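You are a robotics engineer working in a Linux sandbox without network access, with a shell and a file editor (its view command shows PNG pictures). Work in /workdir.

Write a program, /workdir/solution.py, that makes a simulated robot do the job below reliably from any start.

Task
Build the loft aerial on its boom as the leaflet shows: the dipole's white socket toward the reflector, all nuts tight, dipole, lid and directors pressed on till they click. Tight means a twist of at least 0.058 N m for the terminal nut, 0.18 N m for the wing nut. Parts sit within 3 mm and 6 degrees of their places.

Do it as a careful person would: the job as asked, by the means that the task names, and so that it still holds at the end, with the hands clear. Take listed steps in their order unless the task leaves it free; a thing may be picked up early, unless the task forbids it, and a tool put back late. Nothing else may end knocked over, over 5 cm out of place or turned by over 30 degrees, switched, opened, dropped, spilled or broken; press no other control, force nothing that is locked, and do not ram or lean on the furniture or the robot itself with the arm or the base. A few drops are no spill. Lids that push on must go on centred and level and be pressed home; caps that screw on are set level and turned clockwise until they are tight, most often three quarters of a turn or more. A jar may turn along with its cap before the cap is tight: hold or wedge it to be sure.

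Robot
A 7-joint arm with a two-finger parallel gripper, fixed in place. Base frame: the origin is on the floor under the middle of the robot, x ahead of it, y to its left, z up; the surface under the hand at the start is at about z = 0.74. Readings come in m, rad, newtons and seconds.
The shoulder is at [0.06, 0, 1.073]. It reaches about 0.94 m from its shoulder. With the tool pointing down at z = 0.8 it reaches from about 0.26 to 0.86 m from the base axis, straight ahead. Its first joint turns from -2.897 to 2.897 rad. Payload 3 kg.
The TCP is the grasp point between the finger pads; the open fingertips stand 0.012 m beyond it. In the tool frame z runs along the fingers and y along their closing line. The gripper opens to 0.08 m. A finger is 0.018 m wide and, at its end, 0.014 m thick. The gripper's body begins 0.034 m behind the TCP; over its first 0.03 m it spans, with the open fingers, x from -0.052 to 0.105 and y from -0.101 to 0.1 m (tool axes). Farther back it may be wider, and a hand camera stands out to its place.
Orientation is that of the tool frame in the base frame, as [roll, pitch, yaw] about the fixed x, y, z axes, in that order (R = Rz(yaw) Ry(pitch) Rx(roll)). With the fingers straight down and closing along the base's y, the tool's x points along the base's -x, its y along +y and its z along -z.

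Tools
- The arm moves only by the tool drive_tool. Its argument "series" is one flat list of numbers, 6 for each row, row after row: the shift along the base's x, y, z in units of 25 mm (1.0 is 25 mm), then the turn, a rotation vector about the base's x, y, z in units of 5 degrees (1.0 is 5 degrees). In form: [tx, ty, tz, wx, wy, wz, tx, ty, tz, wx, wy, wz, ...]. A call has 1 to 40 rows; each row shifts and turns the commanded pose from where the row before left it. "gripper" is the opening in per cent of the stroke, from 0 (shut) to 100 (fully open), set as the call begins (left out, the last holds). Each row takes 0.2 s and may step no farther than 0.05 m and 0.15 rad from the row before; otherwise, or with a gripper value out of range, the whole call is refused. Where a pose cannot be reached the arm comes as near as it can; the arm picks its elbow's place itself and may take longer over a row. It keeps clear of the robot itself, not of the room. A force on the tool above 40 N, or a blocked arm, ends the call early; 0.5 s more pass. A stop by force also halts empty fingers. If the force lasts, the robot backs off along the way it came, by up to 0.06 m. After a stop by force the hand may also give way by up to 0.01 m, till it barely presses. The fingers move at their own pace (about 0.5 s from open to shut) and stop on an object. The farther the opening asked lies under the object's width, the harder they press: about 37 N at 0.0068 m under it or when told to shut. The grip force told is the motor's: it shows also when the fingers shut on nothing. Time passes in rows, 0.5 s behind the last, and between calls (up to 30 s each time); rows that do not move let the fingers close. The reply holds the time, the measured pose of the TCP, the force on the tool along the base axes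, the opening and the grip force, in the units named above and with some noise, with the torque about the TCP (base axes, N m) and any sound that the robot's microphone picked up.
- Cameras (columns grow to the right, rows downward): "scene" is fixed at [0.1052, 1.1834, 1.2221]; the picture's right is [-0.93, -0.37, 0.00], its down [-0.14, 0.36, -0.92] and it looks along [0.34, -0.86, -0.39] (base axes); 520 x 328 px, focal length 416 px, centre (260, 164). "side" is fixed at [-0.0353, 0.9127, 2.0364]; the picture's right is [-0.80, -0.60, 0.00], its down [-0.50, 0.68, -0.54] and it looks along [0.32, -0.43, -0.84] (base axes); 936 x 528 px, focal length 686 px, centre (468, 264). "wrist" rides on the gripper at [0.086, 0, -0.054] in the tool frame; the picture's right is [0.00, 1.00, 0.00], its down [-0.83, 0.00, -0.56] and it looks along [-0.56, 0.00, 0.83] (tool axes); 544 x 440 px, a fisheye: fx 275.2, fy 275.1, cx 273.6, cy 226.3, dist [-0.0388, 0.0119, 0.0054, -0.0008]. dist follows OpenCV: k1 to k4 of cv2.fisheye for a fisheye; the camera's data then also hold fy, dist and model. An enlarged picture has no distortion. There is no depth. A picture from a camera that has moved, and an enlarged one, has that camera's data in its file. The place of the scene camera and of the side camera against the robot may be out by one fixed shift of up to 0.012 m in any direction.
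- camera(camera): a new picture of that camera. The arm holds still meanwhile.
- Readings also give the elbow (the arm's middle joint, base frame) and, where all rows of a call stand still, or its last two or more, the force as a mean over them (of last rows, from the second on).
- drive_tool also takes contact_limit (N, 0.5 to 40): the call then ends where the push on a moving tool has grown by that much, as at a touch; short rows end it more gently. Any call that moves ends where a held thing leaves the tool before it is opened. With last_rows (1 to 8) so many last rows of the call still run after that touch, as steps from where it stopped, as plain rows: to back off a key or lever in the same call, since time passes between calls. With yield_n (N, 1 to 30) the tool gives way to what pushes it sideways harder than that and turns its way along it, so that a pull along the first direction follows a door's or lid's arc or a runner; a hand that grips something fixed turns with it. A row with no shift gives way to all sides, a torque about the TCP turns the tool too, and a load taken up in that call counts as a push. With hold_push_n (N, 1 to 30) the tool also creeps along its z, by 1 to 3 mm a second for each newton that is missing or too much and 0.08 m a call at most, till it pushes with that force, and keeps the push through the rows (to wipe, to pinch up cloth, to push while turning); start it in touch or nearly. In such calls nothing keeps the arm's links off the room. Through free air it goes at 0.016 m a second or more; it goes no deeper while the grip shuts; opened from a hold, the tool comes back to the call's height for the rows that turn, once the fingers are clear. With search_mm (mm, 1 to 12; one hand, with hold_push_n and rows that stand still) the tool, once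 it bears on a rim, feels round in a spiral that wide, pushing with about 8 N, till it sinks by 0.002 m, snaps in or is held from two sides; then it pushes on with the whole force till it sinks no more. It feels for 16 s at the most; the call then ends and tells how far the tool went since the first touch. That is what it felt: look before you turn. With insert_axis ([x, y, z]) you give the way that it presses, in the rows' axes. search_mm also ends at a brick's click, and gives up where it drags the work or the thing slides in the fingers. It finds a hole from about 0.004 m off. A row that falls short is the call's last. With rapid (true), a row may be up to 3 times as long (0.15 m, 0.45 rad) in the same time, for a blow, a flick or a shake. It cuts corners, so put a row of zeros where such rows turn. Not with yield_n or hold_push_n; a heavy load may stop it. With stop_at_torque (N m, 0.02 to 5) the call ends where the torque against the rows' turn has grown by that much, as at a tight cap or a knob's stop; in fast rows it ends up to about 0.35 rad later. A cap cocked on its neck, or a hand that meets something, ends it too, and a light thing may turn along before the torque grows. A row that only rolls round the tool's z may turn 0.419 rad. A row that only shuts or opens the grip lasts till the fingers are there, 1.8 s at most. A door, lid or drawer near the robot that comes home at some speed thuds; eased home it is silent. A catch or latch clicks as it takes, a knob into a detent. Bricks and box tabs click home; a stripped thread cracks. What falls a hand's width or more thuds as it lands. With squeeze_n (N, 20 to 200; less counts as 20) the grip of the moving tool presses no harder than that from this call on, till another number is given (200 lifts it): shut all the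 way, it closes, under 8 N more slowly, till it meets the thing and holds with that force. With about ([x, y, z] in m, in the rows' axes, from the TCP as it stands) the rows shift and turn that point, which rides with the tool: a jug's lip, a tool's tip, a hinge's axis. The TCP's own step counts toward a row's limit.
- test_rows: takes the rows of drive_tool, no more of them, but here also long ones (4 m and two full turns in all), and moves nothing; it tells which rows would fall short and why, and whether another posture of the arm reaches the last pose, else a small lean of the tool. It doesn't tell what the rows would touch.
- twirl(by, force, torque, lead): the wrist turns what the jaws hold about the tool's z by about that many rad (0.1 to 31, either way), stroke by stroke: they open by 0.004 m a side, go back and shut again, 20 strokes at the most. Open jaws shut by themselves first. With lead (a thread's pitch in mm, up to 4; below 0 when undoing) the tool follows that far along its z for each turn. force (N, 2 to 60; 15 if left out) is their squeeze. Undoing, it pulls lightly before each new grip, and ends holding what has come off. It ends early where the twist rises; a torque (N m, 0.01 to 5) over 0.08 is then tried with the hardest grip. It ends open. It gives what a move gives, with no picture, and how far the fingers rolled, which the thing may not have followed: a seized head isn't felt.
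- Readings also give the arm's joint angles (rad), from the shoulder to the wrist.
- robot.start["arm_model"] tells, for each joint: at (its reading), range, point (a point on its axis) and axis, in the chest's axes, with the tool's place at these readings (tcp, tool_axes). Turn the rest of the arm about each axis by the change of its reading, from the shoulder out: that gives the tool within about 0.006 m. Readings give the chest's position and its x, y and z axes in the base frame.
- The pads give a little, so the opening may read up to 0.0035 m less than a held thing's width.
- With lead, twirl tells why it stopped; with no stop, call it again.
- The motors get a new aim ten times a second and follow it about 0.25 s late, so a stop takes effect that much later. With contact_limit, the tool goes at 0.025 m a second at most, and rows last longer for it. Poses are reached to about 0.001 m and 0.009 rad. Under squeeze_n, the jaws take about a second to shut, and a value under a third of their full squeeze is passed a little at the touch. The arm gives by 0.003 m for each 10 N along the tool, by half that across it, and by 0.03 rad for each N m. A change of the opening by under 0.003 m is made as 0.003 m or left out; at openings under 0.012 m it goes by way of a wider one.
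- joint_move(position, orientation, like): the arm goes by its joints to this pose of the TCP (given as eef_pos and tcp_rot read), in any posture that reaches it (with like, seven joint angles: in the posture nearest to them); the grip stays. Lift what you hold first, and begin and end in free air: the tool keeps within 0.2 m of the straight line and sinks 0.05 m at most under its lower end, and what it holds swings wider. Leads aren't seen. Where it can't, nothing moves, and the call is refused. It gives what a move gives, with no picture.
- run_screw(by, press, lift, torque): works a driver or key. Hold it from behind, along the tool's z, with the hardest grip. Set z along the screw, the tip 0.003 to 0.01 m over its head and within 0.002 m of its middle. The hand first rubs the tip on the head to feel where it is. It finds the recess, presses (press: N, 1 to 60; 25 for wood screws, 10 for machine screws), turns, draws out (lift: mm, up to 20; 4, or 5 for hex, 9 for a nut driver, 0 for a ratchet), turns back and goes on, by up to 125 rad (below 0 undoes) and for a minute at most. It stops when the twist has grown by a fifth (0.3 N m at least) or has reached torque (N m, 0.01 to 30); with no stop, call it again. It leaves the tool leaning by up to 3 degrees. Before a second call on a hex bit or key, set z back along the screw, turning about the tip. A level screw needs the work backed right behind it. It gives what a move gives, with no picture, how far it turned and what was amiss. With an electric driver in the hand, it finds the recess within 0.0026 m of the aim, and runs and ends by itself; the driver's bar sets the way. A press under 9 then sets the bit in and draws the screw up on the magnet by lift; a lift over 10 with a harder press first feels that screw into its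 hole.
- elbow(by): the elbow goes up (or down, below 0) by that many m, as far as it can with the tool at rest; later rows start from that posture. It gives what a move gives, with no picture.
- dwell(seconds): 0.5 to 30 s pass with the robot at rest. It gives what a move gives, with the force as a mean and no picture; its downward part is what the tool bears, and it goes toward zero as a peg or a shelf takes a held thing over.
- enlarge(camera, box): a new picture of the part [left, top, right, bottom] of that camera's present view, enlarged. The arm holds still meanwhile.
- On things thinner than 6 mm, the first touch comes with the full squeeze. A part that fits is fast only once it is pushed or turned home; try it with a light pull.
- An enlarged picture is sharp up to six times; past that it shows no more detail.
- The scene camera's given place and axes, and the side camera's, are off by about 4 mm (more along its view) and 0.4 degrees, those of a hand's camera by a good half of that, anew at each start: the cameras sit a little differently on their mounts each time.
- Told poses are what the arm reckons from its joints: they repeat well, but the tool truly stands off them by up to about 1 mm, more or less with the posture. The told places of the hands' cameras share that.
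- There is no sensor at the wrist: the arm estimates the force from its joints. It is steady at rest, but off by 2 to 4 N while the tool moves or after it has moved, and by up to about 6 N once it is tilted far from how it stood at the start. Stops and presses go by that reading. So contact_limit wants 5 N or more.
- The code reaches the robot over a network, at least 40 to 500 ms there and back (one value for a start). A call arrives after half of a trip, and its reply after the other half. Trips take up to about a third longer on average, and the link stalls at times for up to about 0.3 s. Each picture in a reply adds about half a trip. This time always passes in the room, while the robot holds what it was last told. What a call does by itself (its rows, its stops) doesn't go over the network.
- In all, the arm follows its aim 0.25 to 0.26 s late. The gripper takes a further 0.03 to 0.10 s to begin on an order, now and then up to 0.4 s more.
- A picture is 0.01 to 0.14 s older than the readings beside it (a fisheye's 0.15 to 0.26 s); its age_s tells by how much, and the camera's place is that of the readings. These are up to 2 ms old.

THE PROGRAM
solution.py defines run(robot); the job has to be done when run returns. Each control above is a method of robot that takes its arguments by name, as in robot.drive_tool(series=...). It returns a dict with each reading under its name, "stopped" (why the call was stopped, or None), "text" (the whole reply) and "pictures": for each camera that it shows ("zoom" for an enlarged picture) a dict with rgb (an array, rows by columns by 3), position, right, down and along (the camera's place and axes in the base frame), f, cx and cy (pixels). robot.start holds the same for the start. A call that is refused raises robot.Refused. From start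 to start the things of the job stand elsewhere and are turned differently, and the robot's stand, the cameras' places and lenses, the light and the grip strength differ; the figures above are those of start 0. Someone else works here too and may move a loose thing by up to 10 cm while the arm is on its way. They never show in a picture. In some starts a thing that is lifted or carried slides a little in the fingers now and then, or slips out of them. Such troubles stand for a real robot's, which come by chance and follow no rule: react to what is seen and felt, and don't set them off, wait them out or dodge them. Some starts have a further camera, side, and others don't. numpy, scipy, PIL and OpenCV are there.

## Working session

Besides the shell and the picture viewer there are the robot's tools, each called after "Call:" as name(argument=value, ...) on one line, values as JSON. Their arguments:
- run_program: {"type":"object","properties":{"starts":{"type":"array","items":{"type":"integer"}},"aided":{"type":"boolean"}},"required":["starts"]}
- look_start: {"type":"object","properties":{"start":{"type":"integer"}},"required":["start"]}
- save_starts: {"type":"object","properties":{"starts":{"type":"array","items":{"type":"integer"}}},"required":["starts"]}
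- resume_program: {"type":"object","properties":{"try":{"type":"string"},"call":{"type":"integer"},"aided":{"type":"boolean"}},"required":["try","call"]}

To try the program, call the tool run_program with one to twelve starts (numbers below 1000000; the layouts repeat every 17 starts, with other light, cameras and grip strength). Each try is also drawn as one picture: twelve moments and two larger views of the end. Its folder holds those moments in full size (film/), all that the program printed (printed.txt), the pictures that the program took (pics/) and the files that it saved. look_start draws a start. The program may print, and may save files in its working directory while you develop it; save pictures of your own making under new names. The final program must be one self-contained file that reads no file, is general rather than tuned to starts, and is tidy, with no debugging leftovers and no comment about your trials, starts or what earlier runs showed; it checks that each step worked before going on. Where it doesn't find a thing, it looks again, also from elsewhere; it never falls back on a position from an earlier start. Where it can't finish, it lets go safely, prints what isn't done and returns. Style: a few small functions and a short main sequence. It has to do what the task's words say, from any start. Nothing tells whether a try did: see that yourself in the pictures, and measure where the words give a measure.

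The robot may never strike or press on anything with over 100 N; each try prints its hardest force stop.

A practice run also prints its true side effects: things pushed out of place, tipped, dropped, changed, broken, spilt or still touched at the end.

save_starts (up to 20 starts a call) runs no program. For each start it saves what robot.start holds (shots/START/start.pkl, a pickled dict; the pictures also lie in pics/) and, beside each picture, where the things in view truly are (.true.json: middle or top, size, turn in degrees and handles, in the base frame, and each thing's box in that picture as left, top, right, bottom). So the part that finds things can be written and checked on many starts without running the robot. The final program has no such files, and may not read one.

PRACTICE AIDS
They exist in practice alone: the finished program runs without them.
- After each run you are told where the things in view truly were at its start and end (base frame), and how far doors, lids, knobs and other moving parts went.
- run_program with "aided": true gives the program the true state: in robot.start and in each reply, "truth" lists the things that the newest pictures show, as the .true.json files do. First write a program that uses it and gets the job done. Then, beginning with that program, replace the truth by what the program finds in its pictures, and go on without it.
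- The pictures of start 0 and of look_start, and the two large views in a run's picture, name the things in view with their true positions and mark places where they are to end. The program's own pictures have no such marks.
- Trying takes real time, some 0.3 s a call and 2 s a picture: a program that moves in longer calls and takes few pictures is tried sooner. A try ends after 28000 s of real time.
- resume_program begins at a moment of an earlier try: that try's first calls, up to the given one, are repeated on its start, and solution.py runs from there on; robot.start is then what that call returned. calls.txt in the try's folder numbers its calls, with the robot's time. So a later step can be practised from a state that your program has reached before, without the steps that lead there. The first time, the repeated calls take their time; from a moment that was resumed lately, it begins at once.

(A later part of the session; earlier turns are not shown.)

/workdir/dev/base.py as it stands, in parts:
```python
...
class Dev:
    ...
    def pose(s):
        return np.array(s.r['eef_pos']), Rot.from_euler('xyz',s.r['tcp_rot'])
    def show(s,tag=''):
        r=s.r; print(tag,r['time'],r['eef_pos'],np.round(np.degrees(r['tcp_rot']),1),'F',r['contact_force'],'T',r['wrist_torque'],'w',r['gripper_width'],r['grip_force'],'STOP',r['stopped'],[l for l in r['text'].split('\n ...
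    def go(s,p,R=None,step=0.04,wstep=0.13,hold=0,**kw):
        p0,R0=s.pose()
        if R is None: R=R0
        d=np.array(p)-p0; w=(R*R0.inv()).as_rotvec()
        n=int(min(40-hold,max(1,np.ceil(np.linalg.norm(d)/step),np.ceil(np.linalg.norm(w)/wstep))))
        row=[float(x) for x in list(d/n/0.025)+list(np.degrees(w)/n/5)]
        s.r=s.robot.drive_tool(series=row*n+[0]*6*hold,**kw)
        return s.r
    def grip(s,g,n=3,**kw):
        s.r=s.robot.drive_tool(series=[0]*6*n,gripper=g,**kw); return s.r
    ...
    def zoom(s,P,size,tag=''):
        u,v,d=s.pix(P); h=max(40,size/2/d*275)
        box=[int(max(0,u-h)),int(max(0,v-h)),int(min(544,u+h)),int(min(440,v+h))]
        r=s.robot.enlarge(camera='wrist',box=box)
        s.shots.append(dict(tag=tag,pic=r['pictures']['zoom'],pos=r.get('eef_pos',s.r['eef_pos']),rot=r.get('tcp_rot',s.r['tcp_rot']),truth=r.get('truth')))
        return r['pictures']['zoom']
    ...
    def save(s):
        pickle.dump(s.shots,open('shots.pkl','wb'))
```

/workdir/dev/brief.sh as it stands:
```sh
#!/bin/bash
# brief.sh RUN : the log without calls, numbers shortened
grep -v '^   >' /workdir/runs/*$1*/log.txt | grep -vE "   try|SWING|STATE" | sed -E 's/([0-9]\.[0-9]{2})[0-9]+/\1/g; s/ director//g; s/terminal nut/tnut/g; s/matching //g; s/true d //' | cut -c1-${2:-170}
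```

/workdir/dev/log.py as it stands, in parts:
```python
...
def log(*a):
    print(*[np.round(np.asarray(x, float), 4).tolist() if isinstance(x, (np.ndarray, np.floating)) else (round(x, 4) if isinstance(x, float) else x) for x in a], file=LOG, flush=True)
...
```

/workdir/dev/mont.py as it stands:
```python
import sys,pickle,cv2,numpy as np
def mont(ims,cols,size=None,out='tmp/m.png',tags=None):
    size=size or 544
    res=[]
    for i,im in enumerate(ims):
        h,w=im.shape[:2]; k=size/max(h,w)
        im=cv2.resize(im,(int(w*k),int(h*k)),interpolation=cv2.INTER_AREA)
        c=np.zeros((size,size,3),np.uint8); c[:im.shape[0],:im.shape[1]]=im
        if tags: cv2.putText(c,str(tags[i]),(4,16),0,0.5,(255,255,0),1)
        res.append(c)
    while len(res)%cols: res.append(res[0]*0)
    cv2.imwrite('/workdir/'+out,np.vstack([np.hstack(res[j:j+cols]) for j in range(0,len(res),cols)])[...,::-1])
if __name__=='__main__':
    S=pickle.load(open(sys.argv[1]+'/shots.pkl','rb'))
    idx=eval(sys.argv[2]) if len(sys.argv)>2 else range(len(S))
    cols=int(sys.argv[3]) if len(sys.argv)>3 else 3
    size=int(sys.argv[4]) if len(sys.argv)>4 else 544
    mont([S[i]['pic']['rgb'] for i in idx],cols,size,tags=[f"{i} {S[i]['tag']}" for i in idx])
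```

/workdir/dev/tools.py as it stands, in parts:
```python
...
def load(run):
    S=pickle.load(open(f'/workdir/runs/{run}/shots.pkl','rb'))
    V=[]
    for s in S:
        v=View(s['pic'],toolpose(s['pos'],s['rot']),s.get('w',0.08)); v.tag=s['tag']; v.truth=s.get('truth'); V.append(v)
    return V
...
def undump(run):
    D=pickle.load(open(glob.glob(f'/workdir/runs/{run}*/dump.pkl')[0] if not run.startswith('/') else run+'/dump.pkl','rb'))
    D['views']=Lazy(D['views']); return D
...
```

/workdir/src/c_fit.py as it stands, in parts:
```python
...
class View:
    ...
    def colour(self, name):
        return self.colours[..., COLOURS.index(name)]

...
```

```bash
cd /workdir && cat > dev/calls.sh <<'EOF'
#!/bin/bash
# calls.sh RUN FROM TO : log lines, shortened
sed -n "$2,$3p" /workdir/runs/*$1*/log.txt | grep -v "   try" | sed -E "s/'stops so far: [0-9]+, the hardest at [0-9]+ N',? ?//; s/\[\]//; s/drive_tool //; s/'series': //; s/\(the readings are from after the stop\); the commanded pose is now the measured one//g; s/\['stopped.*//; s/'contact_limit'/cl/; s/'//g" | cut -c1-${4:-230}
EOF
chmod +x dev/calls.sh; dev/calls.sh 027_start204 138 160; echo; dev/calls.sh 027_start208 132 152; for s in 204 207; do grep -n "Refused" runs/027_start$s/log.txt | cut -c1-300; grep -B3 "Traceback" runs/027_start$s/log.txt | head -4| cut -c1-250; done
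```

```text
   > 201.2 {20} p [0.3714, 0.119, 0.8955] F [0.8, -0.1, 0.0] Tz -0.07 w 0.0208 0.1  
SWING [-0.2304, -0.0062, 0.2344, 0.0019, 0.0227, 0.0035, -0.0188]
   > 202.6 joint_move {} p [0.3716, 0.1189, 0.8954] F [-0.6, 0.6, 0.2] Tz 0.02 w 0.0208 0.1  
   > 203.7 {1} p [0.3726, 0.119, 0.8951] F [-0.3, 0.2, 1.0] Tz 0.0 w 0.0208 0.1  
locate 21 blue director as blue director True q 0.8446 sight 0.9983 edges 0.8993 moved 1.5694 up 0.0 [true d [0.5, 0.7, 0.3] tilt 90 yaw 36.0 vs 35.8]
PREP blue director hold 8 twist 0 margin 0.007 lean -18.0 -18.0 to [0.6748, 0.2227]
   > 206.4 {4, gripper: 25.5} p [0.3726, 0.119, 0.8951] F [-0.4, 0.2, 0.9] Tz 0.01 w 0.0208 0.1  
   > 212.3 {25} p [0.3047, 0.1487, 0.8205] F [1.4, -0.9, -1.5] Tz -0.03 w 0.0208 0.0  
SWING [-0.211, -0.0032, 0.2167, 0.0046, 0.0285, -0.0116, -0.024]
   > 213.6 joint_move {} p [0.3049, 0.1488, 0.8206] F [0.2, 0.4, -2.1] Tz -0.05 w 0.0208 0.1  
   > 214.6 {1} p [0.3062, 0.1497, 0.7904] F [-0.2, 0.3, -2.5] Tz 0.03 w 0.0208 0.0  
standoff 22 0.8682 [-1.3887, 1.3903, 0.0025] 0.0328 [true d [-0.9, 2.1, 0.3] tilt 90 yaw 36.0 vs 35.8]
   > 217.4 {2, cl: 8} p [0.3085, 0.1445, 0.7556] F [-0.1, 0.4, -2.7] Tz 0.07 w 0.0208 0.0  
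   > 218.4 {1, cl: 8} p [0.3085, 0.1445, 0.7557] F [0.0, 0.2, -2.6] Tz 0.07 w 0.0208 0.2  
   > 219.5 {4, gripper: 0.0, squeeze_n: 60} p [0.3083, 0.1445, 0.7552] F [-0.2, -0.3, -1.1] Tz 0.1 w 0.0067 26.0 stopped in row 1: the force on the tool passed its limit at 40 N  
gripped 6.7 8.0 [-0.013, 0.2247, -0.0988]
   > 222.0 {6, cl: 12} p [0.308, 0.1439, 0.79] F [-0.6, 0.9, -1.6] Tz 0.04 w 0.0083 0.0  
   > 227.5 {23} p [0.6541, -0.1861, 0.8705] F [-0.8, -0.3, -2.7] Tz 0.01 w 0.0083 0.0  
SWING [0.2161, 0.0193, -0.2252, 0.011, 0.1733, -0.0315, -0.1128]
   > 228.9 joint_move {} p [0.6541, -0.1862, 0.8705] F [0.5, 1.6, -1.5] Tz -0.06 w 0.0083 0.0  
   > 230.3 {3} p [0.6549, -0.1858, 0.7907] F [0.2, -0.4, -0.2] Tz -0.09 w 0.0083 0.0  
   > 232.7 {2, cl: 8} p [0.6544, -0.1857, 0.758] F [0.8, -0.1, -1.5] Tz 0.04 w 0.0083 0.0  
   > 234.0 {2, cl: 6} p [0.6547, -0.1856, 0.7551] F [0.7, 0.3, -1.7] Tz 0.03 w 0.0083 0.1  

found terminal nut 0.8478 0.9991 0.96 [true d [-0.2, -1.1, 0.5] tilt 90 yaw 78.0 vs 79.3]
survey 22 missing 
   > 163.3 {11} p [0.1273, 0.5079, 0.8194] F [1.8, -0.7, 0.7] Tz 0.32 w 0.0407 0.0  
   > 164.1 {1} p [0.1274, 0.5082, 0.8195] F [2.1, -1.1, 0.5] Tz 0.28 w 0.0407 0.0  
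locate 23 terminal nut as terminal nut True q 0.7958 sight 0.9991 edges 0.9815 moved 1.5006 up -0.0 [true d [0.8, -2.2, 0.5] tilt 90 yaw 78.0 vs 78.4]
PREP terminal nut hold 6 twist 41.4887 margin 0.007 lean -50.0 -50.0 to [0.1659, -0.174]
   > 166.7 {4, gripper: 58.76018551688668} p [0.1274, 0.5082, 0.8195] F [2.1, -1.0, 0.4] Tz 0.28 w 0.0467 0.0  
   > 168.2 {4} p [0.1778, 0.552, 0.7912] F [2.0, -0.4, 1.4] Tz 0.21 w 0.0467 0.1  
SWING [-0.2238, -0.0164, 0.2341, 0.0081, -0.0579, 0.1013, -0.0191]
   > 169.2 joint_move {} p [0.1777, 0.5519, 0.7908] F [1.8, -1.5, 0.1] Tz 0.24 w 0.0467 0.0  
   > 170.0 {1} p [0.1777, 0.552, 0.7907] F [2.4, -2.2, -0.8] Tz 0.29 w 0.0467 0.1  
standoff 24 0.9345 [-0.6876, -0.0787, 0.0015] 0.0626 [true d [0.1, -2.3, 0.5] tilt 90 yaw 78.0 vs 78.4]
   > 172.7 {2, cl: 8} p [0.1936, 0.5604, 0.7561] F [0.9, -1.3, -0.3] Tz 0.43 w 0.0467 0.0 stopped in row 2: the force on the tool passed its limit at 40 N  
   > 174.3 {4, gripper: 0.0, squeeze_n: 60} p [0.1936, 0.5605, 0.756] F [0.9, -1.2, -0.4] Tz 0.42 w 0.0125 43.8  
gripped 12.5 14.0 [-0.3792, -0.8372, 0.2559]
   > 176.7 {6, cl: 12} p [0.1773, 0.5517, 0.7901] F [3.4, -1.0, 0.0] Tz 0.1 w 0.0125 44.4  
   > 178.9 {8} p [0.1466, 0.4116, 0.7911] F [1.8, -1.5, -0.5] Tz 0.2 w 0.0125 43.7  
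   > 179.7 {1} p [0.1468, 0.4118, 0.7908] F [2.2, -1.0, -0.9] Tz 0.19 w 0.0125 44.6  
   > 181.8 {2, cl: 8} p [0.1465, 0.4117, 0.7584] F [2.8, -1.8, -0.8] Tz 0.35 w 0.0125 44.1  
   > 182.8 {2, cl: 6} p [0.1466, 0.4118, 0.7554] F [1.1, -1.9, 0.1] Tz 0.39 w 0.0125 43.8  
down [0.0028, 0.2232, -0.3441]
290:Refused: it found no way there; nothing moved
329:    except self.robot.Refused as refusal:
   > 434.8 drive_tool {'series': 40} p [0.2423, 0.3919, 0.8848] F [0.3, 0.9, -3.3] Tz -0.11 w 0.0462 0.1  ['stops so far: 1, the hardest at 40 N']
   > 436.6 drive_tool {'series': 4} p [0.2405, 0.4096, 0.9214] F [0.3, -1.0, -2.3] Tz 0.11 w 0.0462 0.1  ['stops so far: 1, the hardest at 40 N']
SWING [-0.0833, -0.3773, 0.0512, 0.0047, -0.5161, -0.0035, 0.3802]
Traceback (most recent call last):
135:Refused: it found no way there; nothing moved
175:    except self.robot.Refused as refusal:
   > 152.6 drive_tool {'series': 4, 'gripper': 33.0} p [0.1028, 0.5083, 0.8393] F [0.9, 1.0, 3.2] Tz 0.0 w 0.0261 0.1  
   > 160.3 drive_tool {'series': 35} p [0.1437, 0.4538, 0.8704] F [1.5, 0.2, 1.7] Tz 0.01 w 0.0261 0.0  
SWING [-0.2703, -0.2337, 0.2067, -0.0191, -0.4579, 0.0587, 0.3252]
Traceback (most recent call last):
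```

```bash
cd /workdir && grep -E " 21[2-9]\.[0-9] s| 22[0-2]\.[0-9] s" runs/027_start204/calls.txt; grep -E " 1(69|7[0-4])\.[0-9] s" runs/027_start208/calls.txt; cat dev/base.py | head -50; cat dev/e8.py
```

```text
103 212.3 s drive_tool
104 213.6 s joint_move
105 214.6 s drive_tool
106 214.9 s enlarge
107 217.4 s drive_tool
108 218.4 s drive_tool
109 219.5 s drive_tool
110 222.0 s drive_tool
96 169.2 s joint_move
97 170.0 s drive_tool
98 170.1 s enlarge
99 172.7 s drive_tool
100 174.3 s drive_tool
import numpy as np, time, pickle, cv2
from scipy.spatial.transform import Rotation as Rot

def down(yaw,tilt=0):
    return Rot.from_euler('z',yaw,degrees=True)*Rot.from_euler('y',-tilt,degrees=True)*Rot.from_euler('y',180,degrees=True)
CAM=np.array([0.086,0,-0.054]); CAMA=np.array([-0.5624,0,0.8269])
class Dev:
    def __init__(s,robot):
        s.robot=robot; s.r=robot.start; s.shots=[]
        s.p,s.R=s.pose()
        s.w=robot.start.get('pictures',{}).get('wrist') or dict(f=275.2,fy=275.1,cx=273.6,cy=226.3,dist=[-0.0388,0.0119,0.0054,-0.0008])
    def pose(s):
        return np.array(s.r['eef_pos']), Rot.from_euler('xyz',s.r['tcp_rot'])
    def show(s,tag=''):
        r=s.r; print(tag,r['time'],r['eef_pos'],np.round(np.degrees(r['tcp_rot']),1),'F',r['contact_force'],'T',r['wrist_torque'],'w',r['gripper_width'],r['grip_force'],'STOP',r['stopped'],[l for l in r['text'].split('\n') if l.split(':')[0] not in ('time','eef_pos','tcp_rot','contact_force','wrist_torque','gripper_width','grip_force','joint angles','elbow','chest position','chest axes',"joints allow a turn about the tool's z of")])
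    def go(s,p,R=None,step=0.04,wstep=0.13,hold=0,**kw):
        p0,R0=s.pose()
        if R is None: R=R0
        d=np.array(p)-p0; w=(R*R0.inv()).as_rotvec()
        n=int(min(40-hold,max(1,np.ceil(np.linalg.norm(d)/step),np.ceil(np.linalg.norm(w)/wstep))))
        row=[float(x) for x in list(d/n/0.025)+list(np.degrees(w)/n/5)]
        s.r=s.robot.drive_tool(series=row*n+[0]*6*hold,**kw)
        return s.r
    def grip(s,g,n=3,**kw):
        s.r=s.robot.drive_tool(series=[0]*6*n,gripper=g,**kw); return s.r
    def pix(s,P):
        p,R=s.pose(); q=R.inv().apply(np.array(P)-p)-CAM
        x=q[1]; y=q@np.array([-0.8269,0,-0.5624]); z=q@CAMA
        r=np.hypot(x,y)+1e-12; t=np.arctan2(r,z); k=s.w['dist']
        td=t*(1+k[0]*t**2+k[1]*t**4+k[2]*t**6+k[3]*t**8)
        return s.w['cx']+s.w['f']*td*x/r, s.w['cy']+s.w['f']*td*y/r, np.linalg.norm(q)
    def zoom(s,P,size,tag=''):
        u,v,d=s.pix(P); h=max(40,size/2/d*275)
        box=[int(max(0,u-h)),int(max(0,v-h)),int(min(544,u+h)),int(min(440,v+h))]
        r=s.robot.enlarge(camera='wrist',box=box)
        s.shots.append(dict(tag=tag,pic=r['pictures']['zoom'],pos=r.get('eef_pos',s.r['eef_pos']),rot=r.get('tcp_rot',s.r['tcp_rot']),truth=r.get('truth')))
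        return r['pictures']['zoom']
    def ext(s,cam,P,size,tag=''):
        c=s.cams[cam]; q=np.array(P)-c['position']; z=q@c['along']
        u=c['cx']+c['f']*(q@c['right'])/z; v=c['cy']+c['f']*(q@c['down'])/z; h=size/2/z*c['f']
        H,W=c['rgb'].shape[:2]
        r=s.robot.enlarge(camera=cam,box=[int(max(0,u-h*W/H)),int(max(0,v-h)),int(min(W,u+h*W/H)),int(min(H,v+h))])
        s.shots.append(dict(tag=tag,pic=r['pictures']['zoom'],pos=s.r['eef_pos'],rot=s.r['tcp_rot']))
    def aim(s,P,dist,yaw,tilt):
        R=down(yaw,tilt); return np.array(P)-R.apply(CAM+CAMA*dist),R
    def save(s):
        pickle.dump(s.shots,open('shots.pkl','wb'))
def run(robot):
    robot = watch(robot)
    try:
        arm, bench = load_state(robot, '/workdir/runs/024_start222/state_m5.pkl')
        for k in (7, 8, 9):
            part, grasp, held, seat = mount(arm, bench, k, 25)
            leave(arm, bench, part, grasp)
    except Exception:
        log(traceback.format_exc())
    dump()
```

```bash
cd /workdir && cat > dev/e9.py <<'EOF'
def run(robot):
    d = Dev(robot); d.show('start')
    p, R = d.pose()
    d.zoom(p, 0.09, 'before')
    d.grip(0, 4, squeeze_n=60); d.show('grip')
    d.zoom(p, 0.09, 'after')
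    d.grip(26, 4); d.go(p + [0, 0, 0.06]); d.show('up')
    yaw = np.degrees(np.arctan2(*R.as_matrix()[:2, 1][::-1])) - 90
    spot = p + np.array([-0.0, -0.09, 0])
    for lean, g in ((0, 26), (0, 0), (0, 100), (-18, 26), (-50, 26), (-50, 58), (32, 26)):
        d.grip(g, 4)
        R = Rot.from_euler('z', yaw, degrees=True) * Rot.from_euler('y', 180 - lean, degrees=True)
        d.go(np.r_[spot[:2], 0.80], R); d.go(np.r_[spot[:2], 0.760], R)
        d.go(np.r_[spot[:2], 0.748], R, step=0.0005, contact_limit=5); d.show(f'lean {lean} g {g}')
        d.go(np.r_[spot[:2], 0.80], R)
    d.save()
EOF
cat dev/base.py dev/e9.py > solution.py; python3 - <<'EOF'
import json,glob
import sys; sys.path.insert(0,'/workdir')
EOF
ls runs/027_start204/film | head -20
```

```text
00_0s.png
01_28s.png
02_50s.png
03_76s.png
04_101s.png
05_134s.png
06_164s.png
07_206s.png
08_247s.png
09_309s.png
10_365s.png
11_437s.png
```

Call:
resume_program(try="027_start204", call=108)

```text
start 204: the program ran to its end; ended at 290 s after 40 calls; force stops 1, the hardest at 40 N; side effects: none; picture: runs/028_start204/film.png
truly, at the start (base frame, m): matching board middle [0.544, 0.032, 0.747], turned -45.0 degrees; reflector screen middle [0.462, 0.713, 0.785], turned -107.0 degrees; long director middle [0.391, -0.052, 0.75], turned -16.0 degrees; long director middle [0.733, 0.018, 0.75], turned -90.0 degrees; medium director middle [0.249, -0.042, 0.75], turned 173.0 degrees; medium director middle [0.459, -0.124, 0.754], turned 1.0 degrees; short director middle [0.302, -0.142, 0.754], turned -3.0 degrees; short director middle [0.607, -0.085, 0.754], turned -7.0 degrees; short director middle [0.317, 0.117, 0.75], turned 36.0 degrees; folded dipole middle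 [0.399, 0.481, 0.758], turned -28.0 degrees; terminal nut middle [0.5, 0.134, 0.747], turned 5.0 degrees; terminal nut middle [0.459, 0.262, 0.747], turned 123.0 degrees; junction lid middle [0.312, 0.272, 0.755], turned -29.0 degrees; wing nut middle [0.534, 0.407, 0.747], turned -113.0 degrees; aerial leaflet middle [0.687, 0.34, 0.873], turned -95.0 degrees
truly, at the end (base frame, m): matching board middle [0.544, 0.032, 0.747], turned -45.0 degrees; reflector screen middle [0.462, 0.713, 0.785], turned -107.0 degrees; long director middle [0.382, -0.169, 0.75], turned 6.0 degrees; long director middle [0.733, 0.018, 0.75], turned -90.0 degrees; medium director middle [0.249, -0.042, 0.75], turned 173.0 degrees; medium director middle [0.459, -0.124, 0.754], turned 1.0 degrees; short director middle [0.302, -0.142, 0.754], turned -3.0 degrees; short director middle [0.607, -0.085, 0.754], turned -7.0 degrees; short director middle [0.316, 0.118, 0.75], turned 36.0 degrees; folded dipole middle [0.286, 0.629, 0.758], turned -28.0 degrees; terminal nut middle [0.5, 0.134, 0.747], turned 5.0 degrees; junction lid middle [0.312, 0.272, 0.755], turned -29.0 degrees; wing nut middle [0.534, 0.407, 0.747], turned -113.0 degrees
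 20.4 STOP stopped in row 17: the force on the tool changed by as much as was asked; the commanded pose now lies on the row's line, as far along as the tool got ["stopped in row 17: the force on the tool changed by as much as was asked; the commanded pose now lies on the row's line, as far along as the tool got"]
lean 0 g 100 251.2 [0.3089, 0.0556, 0.7636] [-179.5    0.2  -54.3] F [0.5, -1.2, -1.1] T [0.1, 0.17, -0.1] w 0.08 0.0 STOP stopped in row 7: the force on the tool changed by as much as was asked; the commanded pose now lies on the row's line, as far along as the tool got ["stopped in row 7: the force on the tool changed by as much as was asked; the commanded pose now lies on the row's line, as far along as the tool got"]
lean -18 g 26 261.0 [0.3075, 0.0545, 0.7549] [-180.   -18.1  -53.9] F [0.0, 0.3, -2.0] T [-0.15, -0.1, -0.05] w 0.0208 0.0 STOP stopped in row 16: the force on the tool changed by as much as was asked; the commanded pose now lies on the row's line, as far along as the tool got ["stopped in row 16: the force on the tool changed by as much as was asked; the commanded pose now lies on the row's line, as far along as the tool got"]
lean -50 g 26 270.9 [0.3077, 0.0547, 0.7546] [179.8 -49.9 -54.1] F [-1.1, 1.3, -1.9] T [-0.38, -0.21, 0.07] w 0.0208 0.2 STOP stopped in row 15: the force on the tool changed by as much as was asked; the commanded pose now lies on the row's line, as far along as the tool got ["stopped in row 15: the force on the tool changed by as much as was asked; the commanded pose now lies on the row's line, as far along as the tool got"]
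lean -50 g 58 279.8 [0.3081, 0.0552, 0.7546] [179.9 -49.9 -54.1] F [0.6, -0.1, -3.4] T [-0.28, 0.0, 0.08] w 0.0467 0.1 STOP stopped in row 14: the force on the tool changed by as much as was asked; the commanded pose now lies on the row's line, as far along as the tool got ["stopped in row 14: the force on the tool changed by as much as was asked; the commanded pose now lies on the row's line, as far along as the tool got"]
lean 32 g 26 289.2 [0.3061, 0.0554, 0.7799] [-179.8   30.8  -54.1] F [-2.6, -1.0, 1.4] T [0.22, -0.28, -0.19] w 0.0208 0.1 STOP stopped in row 5: the force on the tool changed by as much as was asked; the commanded pose now lies on the row's line, as far along as the tool got ['stops so far: 1, the hardest at 40 N', "stopped in row 5: the force on the tool changed by as much as was asked; the commanded pose now lies on the row's line, as far along as the tool got"]
```

```bash
cd /workdir && cut -c1-190 runs/028_start204/printed.txt; python3 - <<'EOF'
import pickle,cv2,numpy as np
S=pickle.load(open('/workdir/runs/028_start204/shots.pkl','rb'))
ims=[cv2.resize(s['pic']['rgb'],(560,560)) for s in S]
cv2.imwrite('/workdir/tmp/m.png',np.hstack(ims)[...,::-1])
EOF
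```

```text
start 218.4 [0.3082, 0.1445, 0.7556] [179.9 -18.3 -54.2] F [0.0, 0.2, -2.6] T [-0.15, -0.12, 0.07] w 0.0208 0.1 STOP None ['mean force: [-0.07, 0.32, -2.69]']
grip 220.8 [0.3083, 0.1446, 0.755] [179.9 -18.3 -54.2] F [0.3, -0.3, -2.4] T [-0.08, -0.05, 0.09] w 0.0067 26.3 STOP None ['mean force: [0.16, -0.27, -2.2]']
up 224.3 [0.3088, 0.1444, 0.8159] [179.8 -18.2 -54.1] F [0.5, -1.2, -2.2] T [0.09, -0.04, -0.06] w 0.0208 0.1 STOP None []
lean 0 g 26 233.2 [0.3082, 0.0544, 0.7527] [-179.8   -0.2  -54.2] F [-0.2, -0.7, 1.1] T [0.23, -0.04, -0.04] w 0.0206 0.0 STOP stopped in row 17: the force on the tool changed by as much as 
lean 0 g 0 243.4 [0.3083, 0.0548, 0.7526] [-1.799e+02  1.000e-01 -5.410e+01] F [-0.8, -1.2, -0.4] T [0.2, 0.08, -0.01] w 0.0 20.4 STOP stopped in row 17: the force on the tool changed by as 
lean 0 g 100 251.2 [0.3089, 0.0556, 0.7636] [-179.5    0.2  -54.3] F [0.5, -1.2, -1.1] T [0.1, 0.17, -0.1] w 0.08 0.0 STOP stopped in row 7: the force on the tool changed by as much as was a
lean -18 g 26 261.0 [0.3075, 0.0545, 0.7549] [-180.   -18.1  -53.9] F [0.0, 0.3, -2.0] T [-0.15, -0.1, -0.05] w 0.0208 0.0 STOP stopped in row 16: the force on the tool changed by as much as
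lean -50 g 26 270.9 [0.3077, 0.0547, 0.7546] [179.8 -49.9 -54.1] F [-1.1, 1.3, -1.9] T [-0.38, -0.21, 0.07] w 0.0208 0.2 STOP stopped in row 15: the force on the tool changed by as much as w
lean -50 g 58 279.8 [0.3081, 0.0552, 0.7546] [179.9 -49.9 -54.1] F [0.6, -0.1, -3.4] T [-0.28, 0.0, 0.08] w 0.0467 0.1 STOP stopped in row 14: the force on the tool changed by as much as was
lean 32 g 26 289.2 [0.3061, 0.0554, 0.7799] [-179.8   30.8  -54.1] F [-2.6, -1.0, 1.4] T [0.22, -0.28, -0.19] w 0.0208 0.1 STOP stopped in row 5: the force on the tool changed by as much as 
```

View /workdir/tmp/m.png

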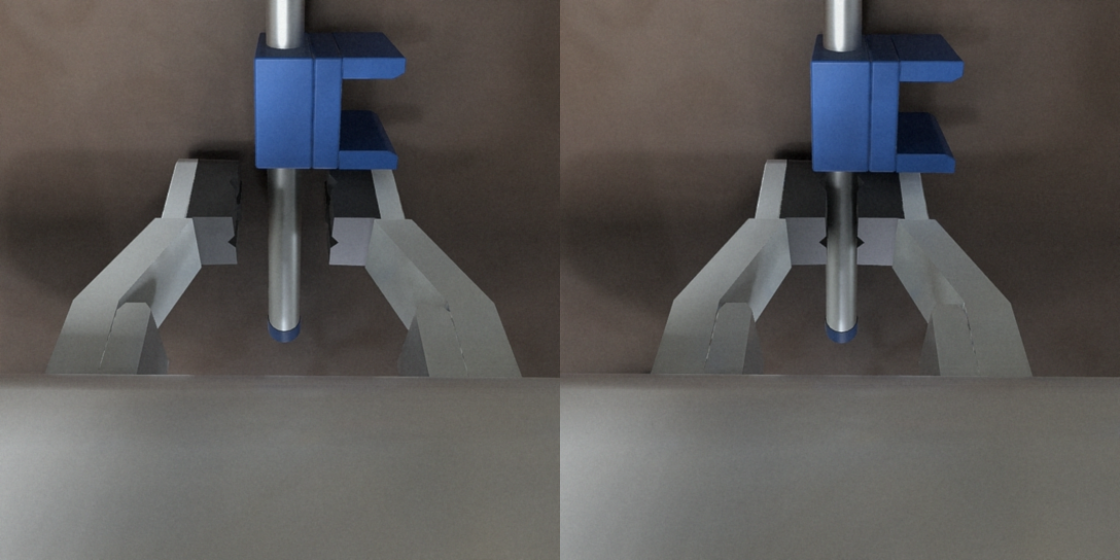

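```bash
cd /workdir && cat dev/tools.py | head -60; for s in 204 208 209; do echo == $s; dev/brief.sh 027_start$s 150 | grep -B4 -A1 "TROUBLE.*wing" | grep -v "^survey\|^--" | head -24; done
```

```text
import sys,pickle,glob,json,time
sys.path.insert(0,'/workdir/dev')
from mont import mont
for _f in sorted(glob.glob('/workdir/src/[a-y]_*.py')): exec(compile(open(_f).read(),_f,'exec'))
np.set_printoptions(precision=4,suppress=True,linewidth=160)
def toolpose(p,r):
    T=shift(*p); T[:3,:3]=Rotation.from_euler('xyz',r).as_matrix(); return T
def load(run):
    S=pickle.load(open(f'/workdir/runs/{run}/shots.pkl','rb'))
    V=[]
    for s in S:
        v=View(s['pic'],toolpose(s['pos'],s['rot']),s.get('w',0.08)); v.tag=s['tag']; v.truth=s.get('truth'); V.append(v)
    return V
def mkview(s):
    T=s['told']
    v=View(dict(rgb=cv2.imdecode(s['rgb'],1),f=s['f'],cx=s['centre'][0]+.5,cy=s['centre'][1]+.5,position=T[:3,3],right=T[:3,0],down=T[:3,1],along=T[:3,2]),s['tool'],s['opening'],s.get('tc'))
    v.camera=s['camera']; v.tag=s['tag']; return v
class Lazy:
    def __init__(s,raw): s.raw=raw; s.c={}
    def __len__(s): return len(s.raw)
    def __getitem__(s,i):
        if isinstance(i,slice): return [s[k] for k in range(*i.indices(len(s)))]
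        if i not in s.c: s.c[i]=mkview(s.raw[i])
        return s.c[i]
def undump(run):
    D=pickle.load(open(glob.glob(f'/workdir/runs/{run}*/dump.pkl')[0] if not run.startswith('/') else run+'/dump.pkl','rb'))
    D['views']=Lazy(D['views']); return D
def truth(n):
    d={}
    for f in glob.glob(f'/workdir/shots/{n%17}/pics/*.true.json'):
        for x in json.load(open(f))['things']: d[(x['name'],tuple(x['centre']))]=x
    return list(d.values())
def draw(view,items,k=1,gamma=0.75):
    im=cv2.resize((255*(view.rgb/255.)**gamma).astype('u1'),None,fx=k,fy=k,interpolation=cv2.INTER_CUBIC)
    for shape,T,bl in items:
        idx=outline(view,shape,T,bl,5000)
        for p in (view.project(apply(T,shape.points[idx]))+0.5)*k-0.5:
            cv2.circle(im,(int(p[0]*16),int(p[1]*16)),9,(255,0,255),-1,cv2.LINE_AA,4)
    return im
def data(n):
    D=undump(f'01[0-2]_start{n}'); D['boom'],C=pickle.load(open(f'/workdir/tmp/cal{n}.pkl','rb'))
    tc=np.median([mkview(s).middle_colour for s in D['views'].raw[D['n0']:D['n0']+6]],0)
    for s in D['views'].raw: s['camera']=s['told']@C; s['tc']=tc
    return D

KIND={'long director':LONG,'medium director':MEDIUM,'short director':SHORT,'matching board':BOARD,'terminal nut':TERMINAL_NUT,'wing nut':WING_NUT,'junction lid':LID,'folded dipole':DIPOLE,'reflector screen':REFLECTOR,'aerial leaflet':SHEET}
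def err(kind,T,x):
    d=(apply(T,kind.middle)-x['centre'])*1000
    tilt=np.degrees(np.arccos(np.clip(T[2,2],-1,1)))
    return d,tilt
LOGGED=[]
def log(*a): LOGGED.append(a)
def check(*a): return ''
== 204
locate 31 wing nut as wing nut True q 0.80 sight 0.99 edges 0.81 moved 1.97 up 0.04 [[-0.1, 0.0, 0.3] tilt 90 yaw -93.0 vs -93.7]
PREP wing nut hold 1 twist 0 margin 0.00 lean -52.0 31.65 to [0.07, -0.17]
standoff 32 0.72 [-2.20, 1.42, 0.14] 2.39 [[-2.4, 1.1, 0.3] tilt 90 yaw -93.0 vs -91.6]
gripped 7.4 34.2 [-1.33, 0.31, 1.90]
TROUBLE the grip on the wing nut missed
locate 33 wing nut as wing nut True q 0.74 sight 0.99 edges 0.65 moved 12.74 up 0.02 [[-0.8, 1.6, 0.3] tilt 90 yaw -120.0 vs -120.8]
== 208
locate 15 wing nut as wing nut True q 0.92 sight 0.99 edges 0.99 moved 1.77 up 0.03 [[0.8, 0.8, 0.3] tilt 90 yaw -161.0 vs -161.6]
PREP wing nut hold 1 twist 0 margin 0.00 lean 34.0 -49.93 to [0.07, -0.15]
standoff 16 0.69 [3.95, -8.96, 0.32] 2.49 [[4.7, -8.2, 0.4] tilt 90 yaw -161.0 vs -161.4]
gripped 0.0 34.2 [-0.22, -0.01, -0.21]
TROUBLE the grip on the wing nut missed
locate 17 dipole as dipole True q 0.90 sight 0.99 edges 0.87 moved 1.06 up 1.0 [[0.3, -0.9, 0.4] tilt 0 yaw -125.0 vs -124.7]
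==== STEP 1 wing nut t 278.4
locate 31 wing nut as wing nut False q 0.38 sight 0.22 edges 0.45 moved 32.10 up -0.00 [[21.6, -11.8, 0.3] tilt 90 yaw -34.0 vs -24.0]
found wing nut 0.70 0.93 0.68 [[1.6, -1.1, 0.3] tilt 90 yaw -34.0 vs -31.3]
locate 32 wing nut as wing nut True q 0.83 sight 0.99 edges 0.86 moved 0.43 up 0.00 [[1.3, -1.4, 0.3] tilt 90 yaw -34.0 vs -27.1]
TROUBLE the hand cannot get at the wing nut
locate 33 wing nut as wing nut True q 0.82 sight 0.98 edges 0.85 moved 0.45 up 0.02 [[0.9, -1.2, 0.3] tilt 90 yaw -34.0 vs -34.1]
TROUBLE the hand cannot get at the wing nut
locate 34 wing nut as wing nut True q 0.83 sight 0.98 edges 0.87 moved 0.14 up 0.02 [[1.0, -1.3, 0.3] tilt 90 yaw -34.0 vs -34.3]
TROUBLE the hand cannot get at the wing nut
locate 35 wing nut as wing nut True q 0.82 sight 0.98 edges 0.81 moved 0.34 up 0.02 [[0.7, -1.1, 0.3] tilt 90 yaw -34.0 vs -34.4]
TROUBLE the hand cannot get at the wing nut
locate 36 wing nut as wing nut True q 0.83 sight 0.99 edges 0.87 moved 0.11 up 0.02 [[0.8, -1.1, 0.3] tilt 90 yaw -34.0 vs -33.9]
TROUBLE the hand cannot get at the wing nut
locate 37 wing nut as wing nut True q 0.83 sight 0.99 edges 0.83 moved 0.06 up 0.02 [[0.9, -1.1, 0.3] tilt 90 yaw -34.0 vs -34.6]
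TROUBLE the hand cannot get at the wing nut
locate 38 wing nut as wing nut True q 0.82 sight 0.99 edges 0.83 moved 0.19 up 0.02 [[0.7, -1.1, 0.3] tilt 90 yaw -34.0 vs -34.2]
TROUBLE the hand cannot get at the wing nut
locate 39 wing nut as wing nut True q 0.83 sight 0.99 edges 0.83 moved 0.10 up 0.02 [[0.7, -1.0, 0.3] tilt 90 yaw -34.0 vs -34.1]
== 209
==== STEP 1 wing nut t 292.1
locate 26 wing nut as wing nut True q 0.81 sight 0.99 edges 0.83 moved 2.53 up 0.02 [[1.5, -0.5, 0.2] tilt 90 yaw 47.0 vs 46.6]
PREP wing nut hold 1 twist 0 margin 0.00 lean 34.0 -50.48 to [0.13, -0.17]
standoff 27 0.41 [3.50, -2.39, 0.26] 6.11 [[4.5, -3.5, 0.2] tilt 90 yaw 47.0 vs 41.6]
TROUBLE the fingers were stopped short of the wing nut
locate 28 wing nut as wing nut True q 0.78 sight 0.99 edges 0.84 moved 4.08 up 0.01 [[1.1, -1.2, 0.2] tilt 90 yaw 47.0 vs 46.5]
PREP wing nut hold 1 twist 0 margin 0.00 lean 34.0 -51.24 to [0.13, -0.17]
standoff 29 0.53 [0.43, 1.87, 1.01] 10.54 [[1.0, 0.2, 0.3] tilt 90 yaw 47.0 vs 43.2]
TROUBLE the fingers were stopped short of the wing nut
locate 30 wing nut as wing nut True q 0.80 sight 0.99 edges 0.83 moved 1.64 up 0.03 [[1.0, -1.4, 0.2] tilt 90 yaw 47.0 vs 47.1]
PREP wing nut hold 1 twist 0 margin 0.00 lean 34.0 -50.27 to [0.13, -0.17]
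standoff 31 0.37 [3.88, -1.57, 0.34] 7.09 [[4.2, -3.6, 0.2] tilt 90 yaw 47.0 vs 41.2]
TROUBLE the wing nut is not where it was
locate 32 wing nut as wing nut True q 0.80 sight 0.99 edges 0.84 moved 0.19 up 0.02 [[0.9, -1.6, 0.2] tilt 90 yaw 47.0 vs 47.1]
PREP wing nut hold 1 twist 0 margin 0.00 lean 34.0 -50.34 to [0.13, -0.17]
standoff 33 0.39 [2.58, 0.54, 0.22] 9.60 [[2.8, -1.7, 0.2] tilt 90 yaw 47.0 vs 40.6]
TROUBLE the wing nut is not where it was
locate 34 wing nut as wing nut True q 0.78 sight 0.99 edges 0.86 moved 0.23 up 0.03 [[0.9, -1.3, 0.2] tilt 90 yaw 47.0 vs 47.1]
PREP wing nut hold 1 twist 0 margin 0.00 lean 34.0 -50.24 to [0.13, -0.17]
standoff 35 0.39 [2.94, 0.19, 0.24] 8.97 [[3.1, -1.8, 0.2] tilt 90 yaw 47.0 vs 40.5]
TROUBLE the wing nut is not where it was
locate 36 wing nut as wing nut True q 0.73 sight 0.99 edges 0.85 moved 0.09 up 0.02 [[1.0, -1.4, 0.2] tilt 90 yaw 47.0 vs 46.9]
PREP wing nut hold 1 twist 0 margin 0.00 lean 34.0 -50.76 to [0.13, -0.17]
standoff 37 0.53 [0.23, 2.51, 0.93] 11.24 [[0.8, 0.7, 0.3] tilt 90 yaw 47.0 vs 43.8]
```

```bash
cd /workdir && cat dev/mont.py; python3 - <<'EOF'
exec(open('dev/tools.py').read())
ims=[]
for run,i in (('027_start208',16),('027_start209',27),('027_start204',32)):
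    v=undump(run)['views'][i]
    a=cv2.resize((255*(v.rgb/255.)**0.75).astype('u1'),(400,400))
    g=cv2.resize(np.dstack([v.colour('gold')*255]*3).astype('u1'),(400,400))
    ims.append(np.vstack([a,g]))
cv2.imwrite('tmp/m.png',np.hstack(ims)[...,::-1])
EOF
```

```text
import sys,pickle,cv2,numpy as np
def mont(ims,cols,size=None,out='tmp/m.png',tags=None):
    size=size or 544
    res=[]
    for i,im in enumerate(ims):
        h,w=im.shape[:2]; k=size/max(h,w)
        im=cv2.resize(im,(int(w*k),int(h*k)),interpolation=cv2.INTER_AREA)
        c=np.zeros((size,size,3),np.uint8); c[:im.shape[0],:im.shape[1]]=im
        if tags: cv2.putText(c,str(tags[i]),(4,16),0,0.5,(255,255,0),1)
        res.append(c)
    while len(res)%cols: res.append(res[0]*0)
    cv2.imwrite('/workdir/'+out,np.vstack([np.hstack(res[j:j+cols]) for j in range(0,len(res),cols)])[...,::-1])
if __name__=='__main__':
    S=pickle.load(open(sys.argv[1]+'/shots.pkl','rb'))
    idx=eval(sys.argv[2]) if len(sys.argv)>2 else range(len(S))
    cols=int(sys.argv[3]) if len(sys.argv)>3 else 3
    size=int(sys.argv[4]) if len(sys.argv)>4 else 544
    mont([S[i]['pic']['rgb'] for i in idx],cols,size,tags=[f"{i} {S[i]['tag']}" for i in idx])
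```

View /workdir/tmp/m.png

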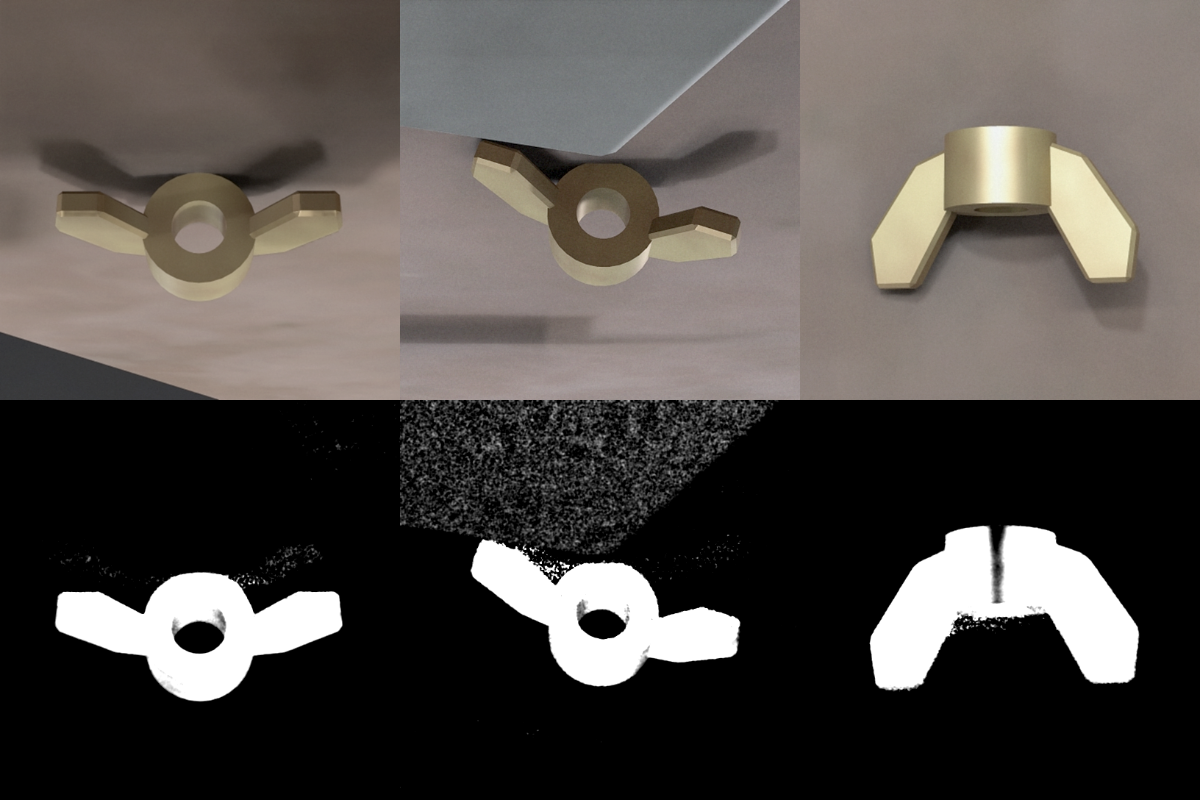

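```bash
cd /workdir && n=$(grep -n "TROUBLE the fingers were stopped short of the terminal" runs/027_start206/log.txt | head -1 | cut -d: -f1); dev/calls.sh 027_start206 $((n-12)) $((n+1)) 200; echo; n=$(grep -n "TROUBLE something is in the way" runs/027_start209/log.txt | head -1 | cut -d: -f1); dev/calls.sh 027_start209 $((n-14)) $((n+1)) 200; echo; n=$(grep -n "TROUBLE the hand was stopped" runs/027_start210/log.txt | head -1 | cut -d: -f1); dev/calls.sh 027_start210 $((n-6)) $((n+1)) 330; n=$(grep -n "TROUBLE the fingers were stopped short of the wing" runs/027_start209/log.txt | head -1 | cut -d: -f1); dev/calls.sh 027_start209 $((n-3)) $((n)) 200
```

```text
locate 49 terminal nut as terminal nut True q 0.9515 sight 0.999 edges 0.8462 moved 2.1795 up -0.0 [true d [1.3, 0.4, 0.6] tilt 90 yaw -133.0 vs -133.1]
PREP terminal nut hold 6 twist 0 margin 0.007 lean 34.0 -48.0 to [0.255, 0.125]
   > 909.0 {4, gripper: 33.0} p [0.5049, 0.5344, 0.8452] F [1.7, 0.1, 1.6] Tz 0.02 w 0.0269 0.1  
   > 914.1 {21} p [0.4469, 0.535, 0.8708] F [0.9, -1.1, 0.3] Tz -0.02 w 0.0269 0.0  
SWING [-0.2257, -0.1979, 0.3058, 0.0096, -0.3716, -0.0196, 0.2219]
   > 915.3 joint_move {} p [0.4471, 0.5359, 0.8707] F [1.3, -1.1, 0.5] Tz 0.12 w 0.0269 0.0  
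   > 916.4 {2} p [0.4475, 0.5352, 0.7914] F [0.8, -3.5, 0.7] Tz 0.3 w 0.0269 0.0  
standoff 50 1.0 [-0.1746, -1.2344, 0.0108] 0.1564 [true d [1.1, -0.8, 0.6] tilt 90 yaw -133.0 vs -133.3]
   > 918.8 {2, cl: 8} p [0.448, 0.5358, 0.76] F [1.1, -1.2, 1.0] Tz 0.07 w 0.0269 0.1  [the forearm leant on something, up to 20 N]
   > 919.6 {1, cl: 8} p [0.4475, 0.5353, 0.7596] F [0.9, -1.2, 1.5] Tz 0.09 w 0.0269 0.0  [the forearm leant on something, up to 34 N]
   > 920.7 {1, cl: 8} p [0.4484, 0.537, 0.7596] F [0.3, -1.6, 1.5] Tz 0.16 w 0.0269 0.0 stopped in row 1: the arm was blocked (forearm on something outside); the commanded pose is now the measured one
   > 922.9 {2, cl: 12} p [0.4463, 0.5333, 0.7909] F [0.6, -2.0, -0.5] Tz 0.23 w 0.0269 0.1  [the forearm leant on something, up to 13 N, hardest press of base, trunk or arm so far: 38 N, stops so far:
TROUBLE the fingers were stopped short of the terminal nut
   > 925.2 {2, cl: 15} p [0.4468, 0.5333, 0.8314] F [2.1, -2.1, 0.1] Tz 0.03 w 0.0269 0.0  [hardest press of base, trunk or arm so far: 38 N, stops so far: 1]

standoff 21 0.9309 [-0.2486, -0.7896, 0.031] 0.3556 [true d [-0.3, -0.4, 0.4] tilt 0 yaw -125.0 vs 54.5]
   > 198.7 {2, cl: 8} p [0.3144, 0.424, 0.7627] F [-0.5, -2.6, 0.3] Tz -0.01 w 0.0766 0.0  
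   > 199.8 {1, cl: 8} p [0.3145, 0.424, 0.7629] F [-0.5, -2.6, 0.2] Tz 0.01 w 0.0766 0.0  
   > 200.8 {1, cl: 8} p [0.3144, 0.424, 0.7629] F [-0.6, -2.6, 0.2] Tz 0.0 w 0.0766 0.1  
   > 201.8 {1, cl: 8} p [0.3144, 0.4232, 0.7616] F [-0.9, -2.2, 0.2] Tz 0.05 w 0.0766 0.1  
   > 202.8 {1, cl: 8} p [0.3154, 0.423, 0.7628] F [-1.1, -2.1, 0.1] Tz -0.04 w 0.0766 0.1  
   > 204.7 {4, gripper: 0.0, squeeze_n: 60} p [0.3154, 0.423, 0.7626] F [-1.0, -2.0, 0.1] Tz -0.03 w 0.0697 26.1  
gripped 69.7 69.6 [0.728, -0.6197, 0.238]
   > 207.2 {6, cl: 12} p [0.3147, 0.4235, 0.7976] F [0.6, -1.0, -0.5] Tz -0.13 w 0.0688 25.5  
   > 216.0 {40} p [0.2004, 0.3919, 0.8701] F [0.7, -1.4, -0.2] Tz 0.05 w 0.0688 26.0  
   > 217.1 {1} p [0.1958, 0.3925, 0.8711] F [1.0, -2.0, -0.2] Tz -0.18 w 0.0688 26.3  
   > 218.3 {2} p [0.1957, 0.3924, 0.7978] F [1.0, -0.8, -0.3] Tz -0.07 w 0.0688 26.1  
   > 220.1 {2, cl: 8} p [0.1957, 0.3922, 0.783] F [0.4, -1.3, 0.2] Tz -0.1 w 0.0688 26.5 stopped in row 1: the force on the tool changed by as much as was asked; the commanded pose now lies on the row
down [0.5432, 0.1687, 20.638]
TROUBLE something is in the way of the lid
   > 222.5 {2, cl: 15} p [0.1954, 0.3921, 0.8228] F [0.4, -1.5, -0.7] Tz -0.02 w 0.0688 25.7  

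   > 2055.4 {1, cl: 8} p [0.7854, -0.2194, 0.763] F [-1.4, 2.6, 1.8] Tz -0.11 w 0.0359 0.1  
   > 2056.4 {1, cl: 8} p [0.7842, -0.2202, 0.7641] F [-1.2, 2.5, 1.4] Tz -0.11 w 0.0359 0.1  
   > 2058.3 {4, gripper: 0.0, squeeze_n: 60} p [0.7842, -0.2201, 0.764] F [-1.2, 2.4, 1.5] Tz -0.1 w 0.0236 26.9  
gripped 23.6 23.8 [-0.3536, -0.6156, 0.2982]
   > 2060.8 {6, cl: 12} p [0.7847, -0.2184, 0.7982] F [-1.5, 1.5, 1.1] Tz -0.27 w 0.0236 27.2  
   > 2062.4 {17} p [0.7587, -0.2216, 0.8518] F [-0.3, 1.7, 3.2] Tz 0.02 w 0.0 21.3 stopped in row 4: the held thing left the tool; the commanded pose is now the measured one 
TROUBLE the hand was stopped on its way
   > 2064.2 {4, gripper: 45.25} p [0.7588, -0.2214, 0.8518] F [-0.3, 1.3, 3.0] Tz -0.03 w 0.036 0.0  
standoff 27 0.4156 [3.5066, -2.3989, 0.268] 6.1141 [true d [4.5, -3.5, 0.2] tilt 90 yaw 47.0 vs 41.6]
   > 311.9 {2, cl: 8} p [0.156, 0.4643, 0.7808] F [-0.2, -1.7, 1.5] Tz -0.11 w 0.0469 0.0 stopped in row 2: the force on the tool changed by as much as was asked; the commanded pose now lies on the ro
   > 313.5 {2, cl: 12} p [0.1551, 0.4622, 0.7913] F [-0.2, -2.3, 0.4] Tz -0.12 w 0.0469 0.1  
TROUBLE the fingers were stopped short of the wing nut
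```

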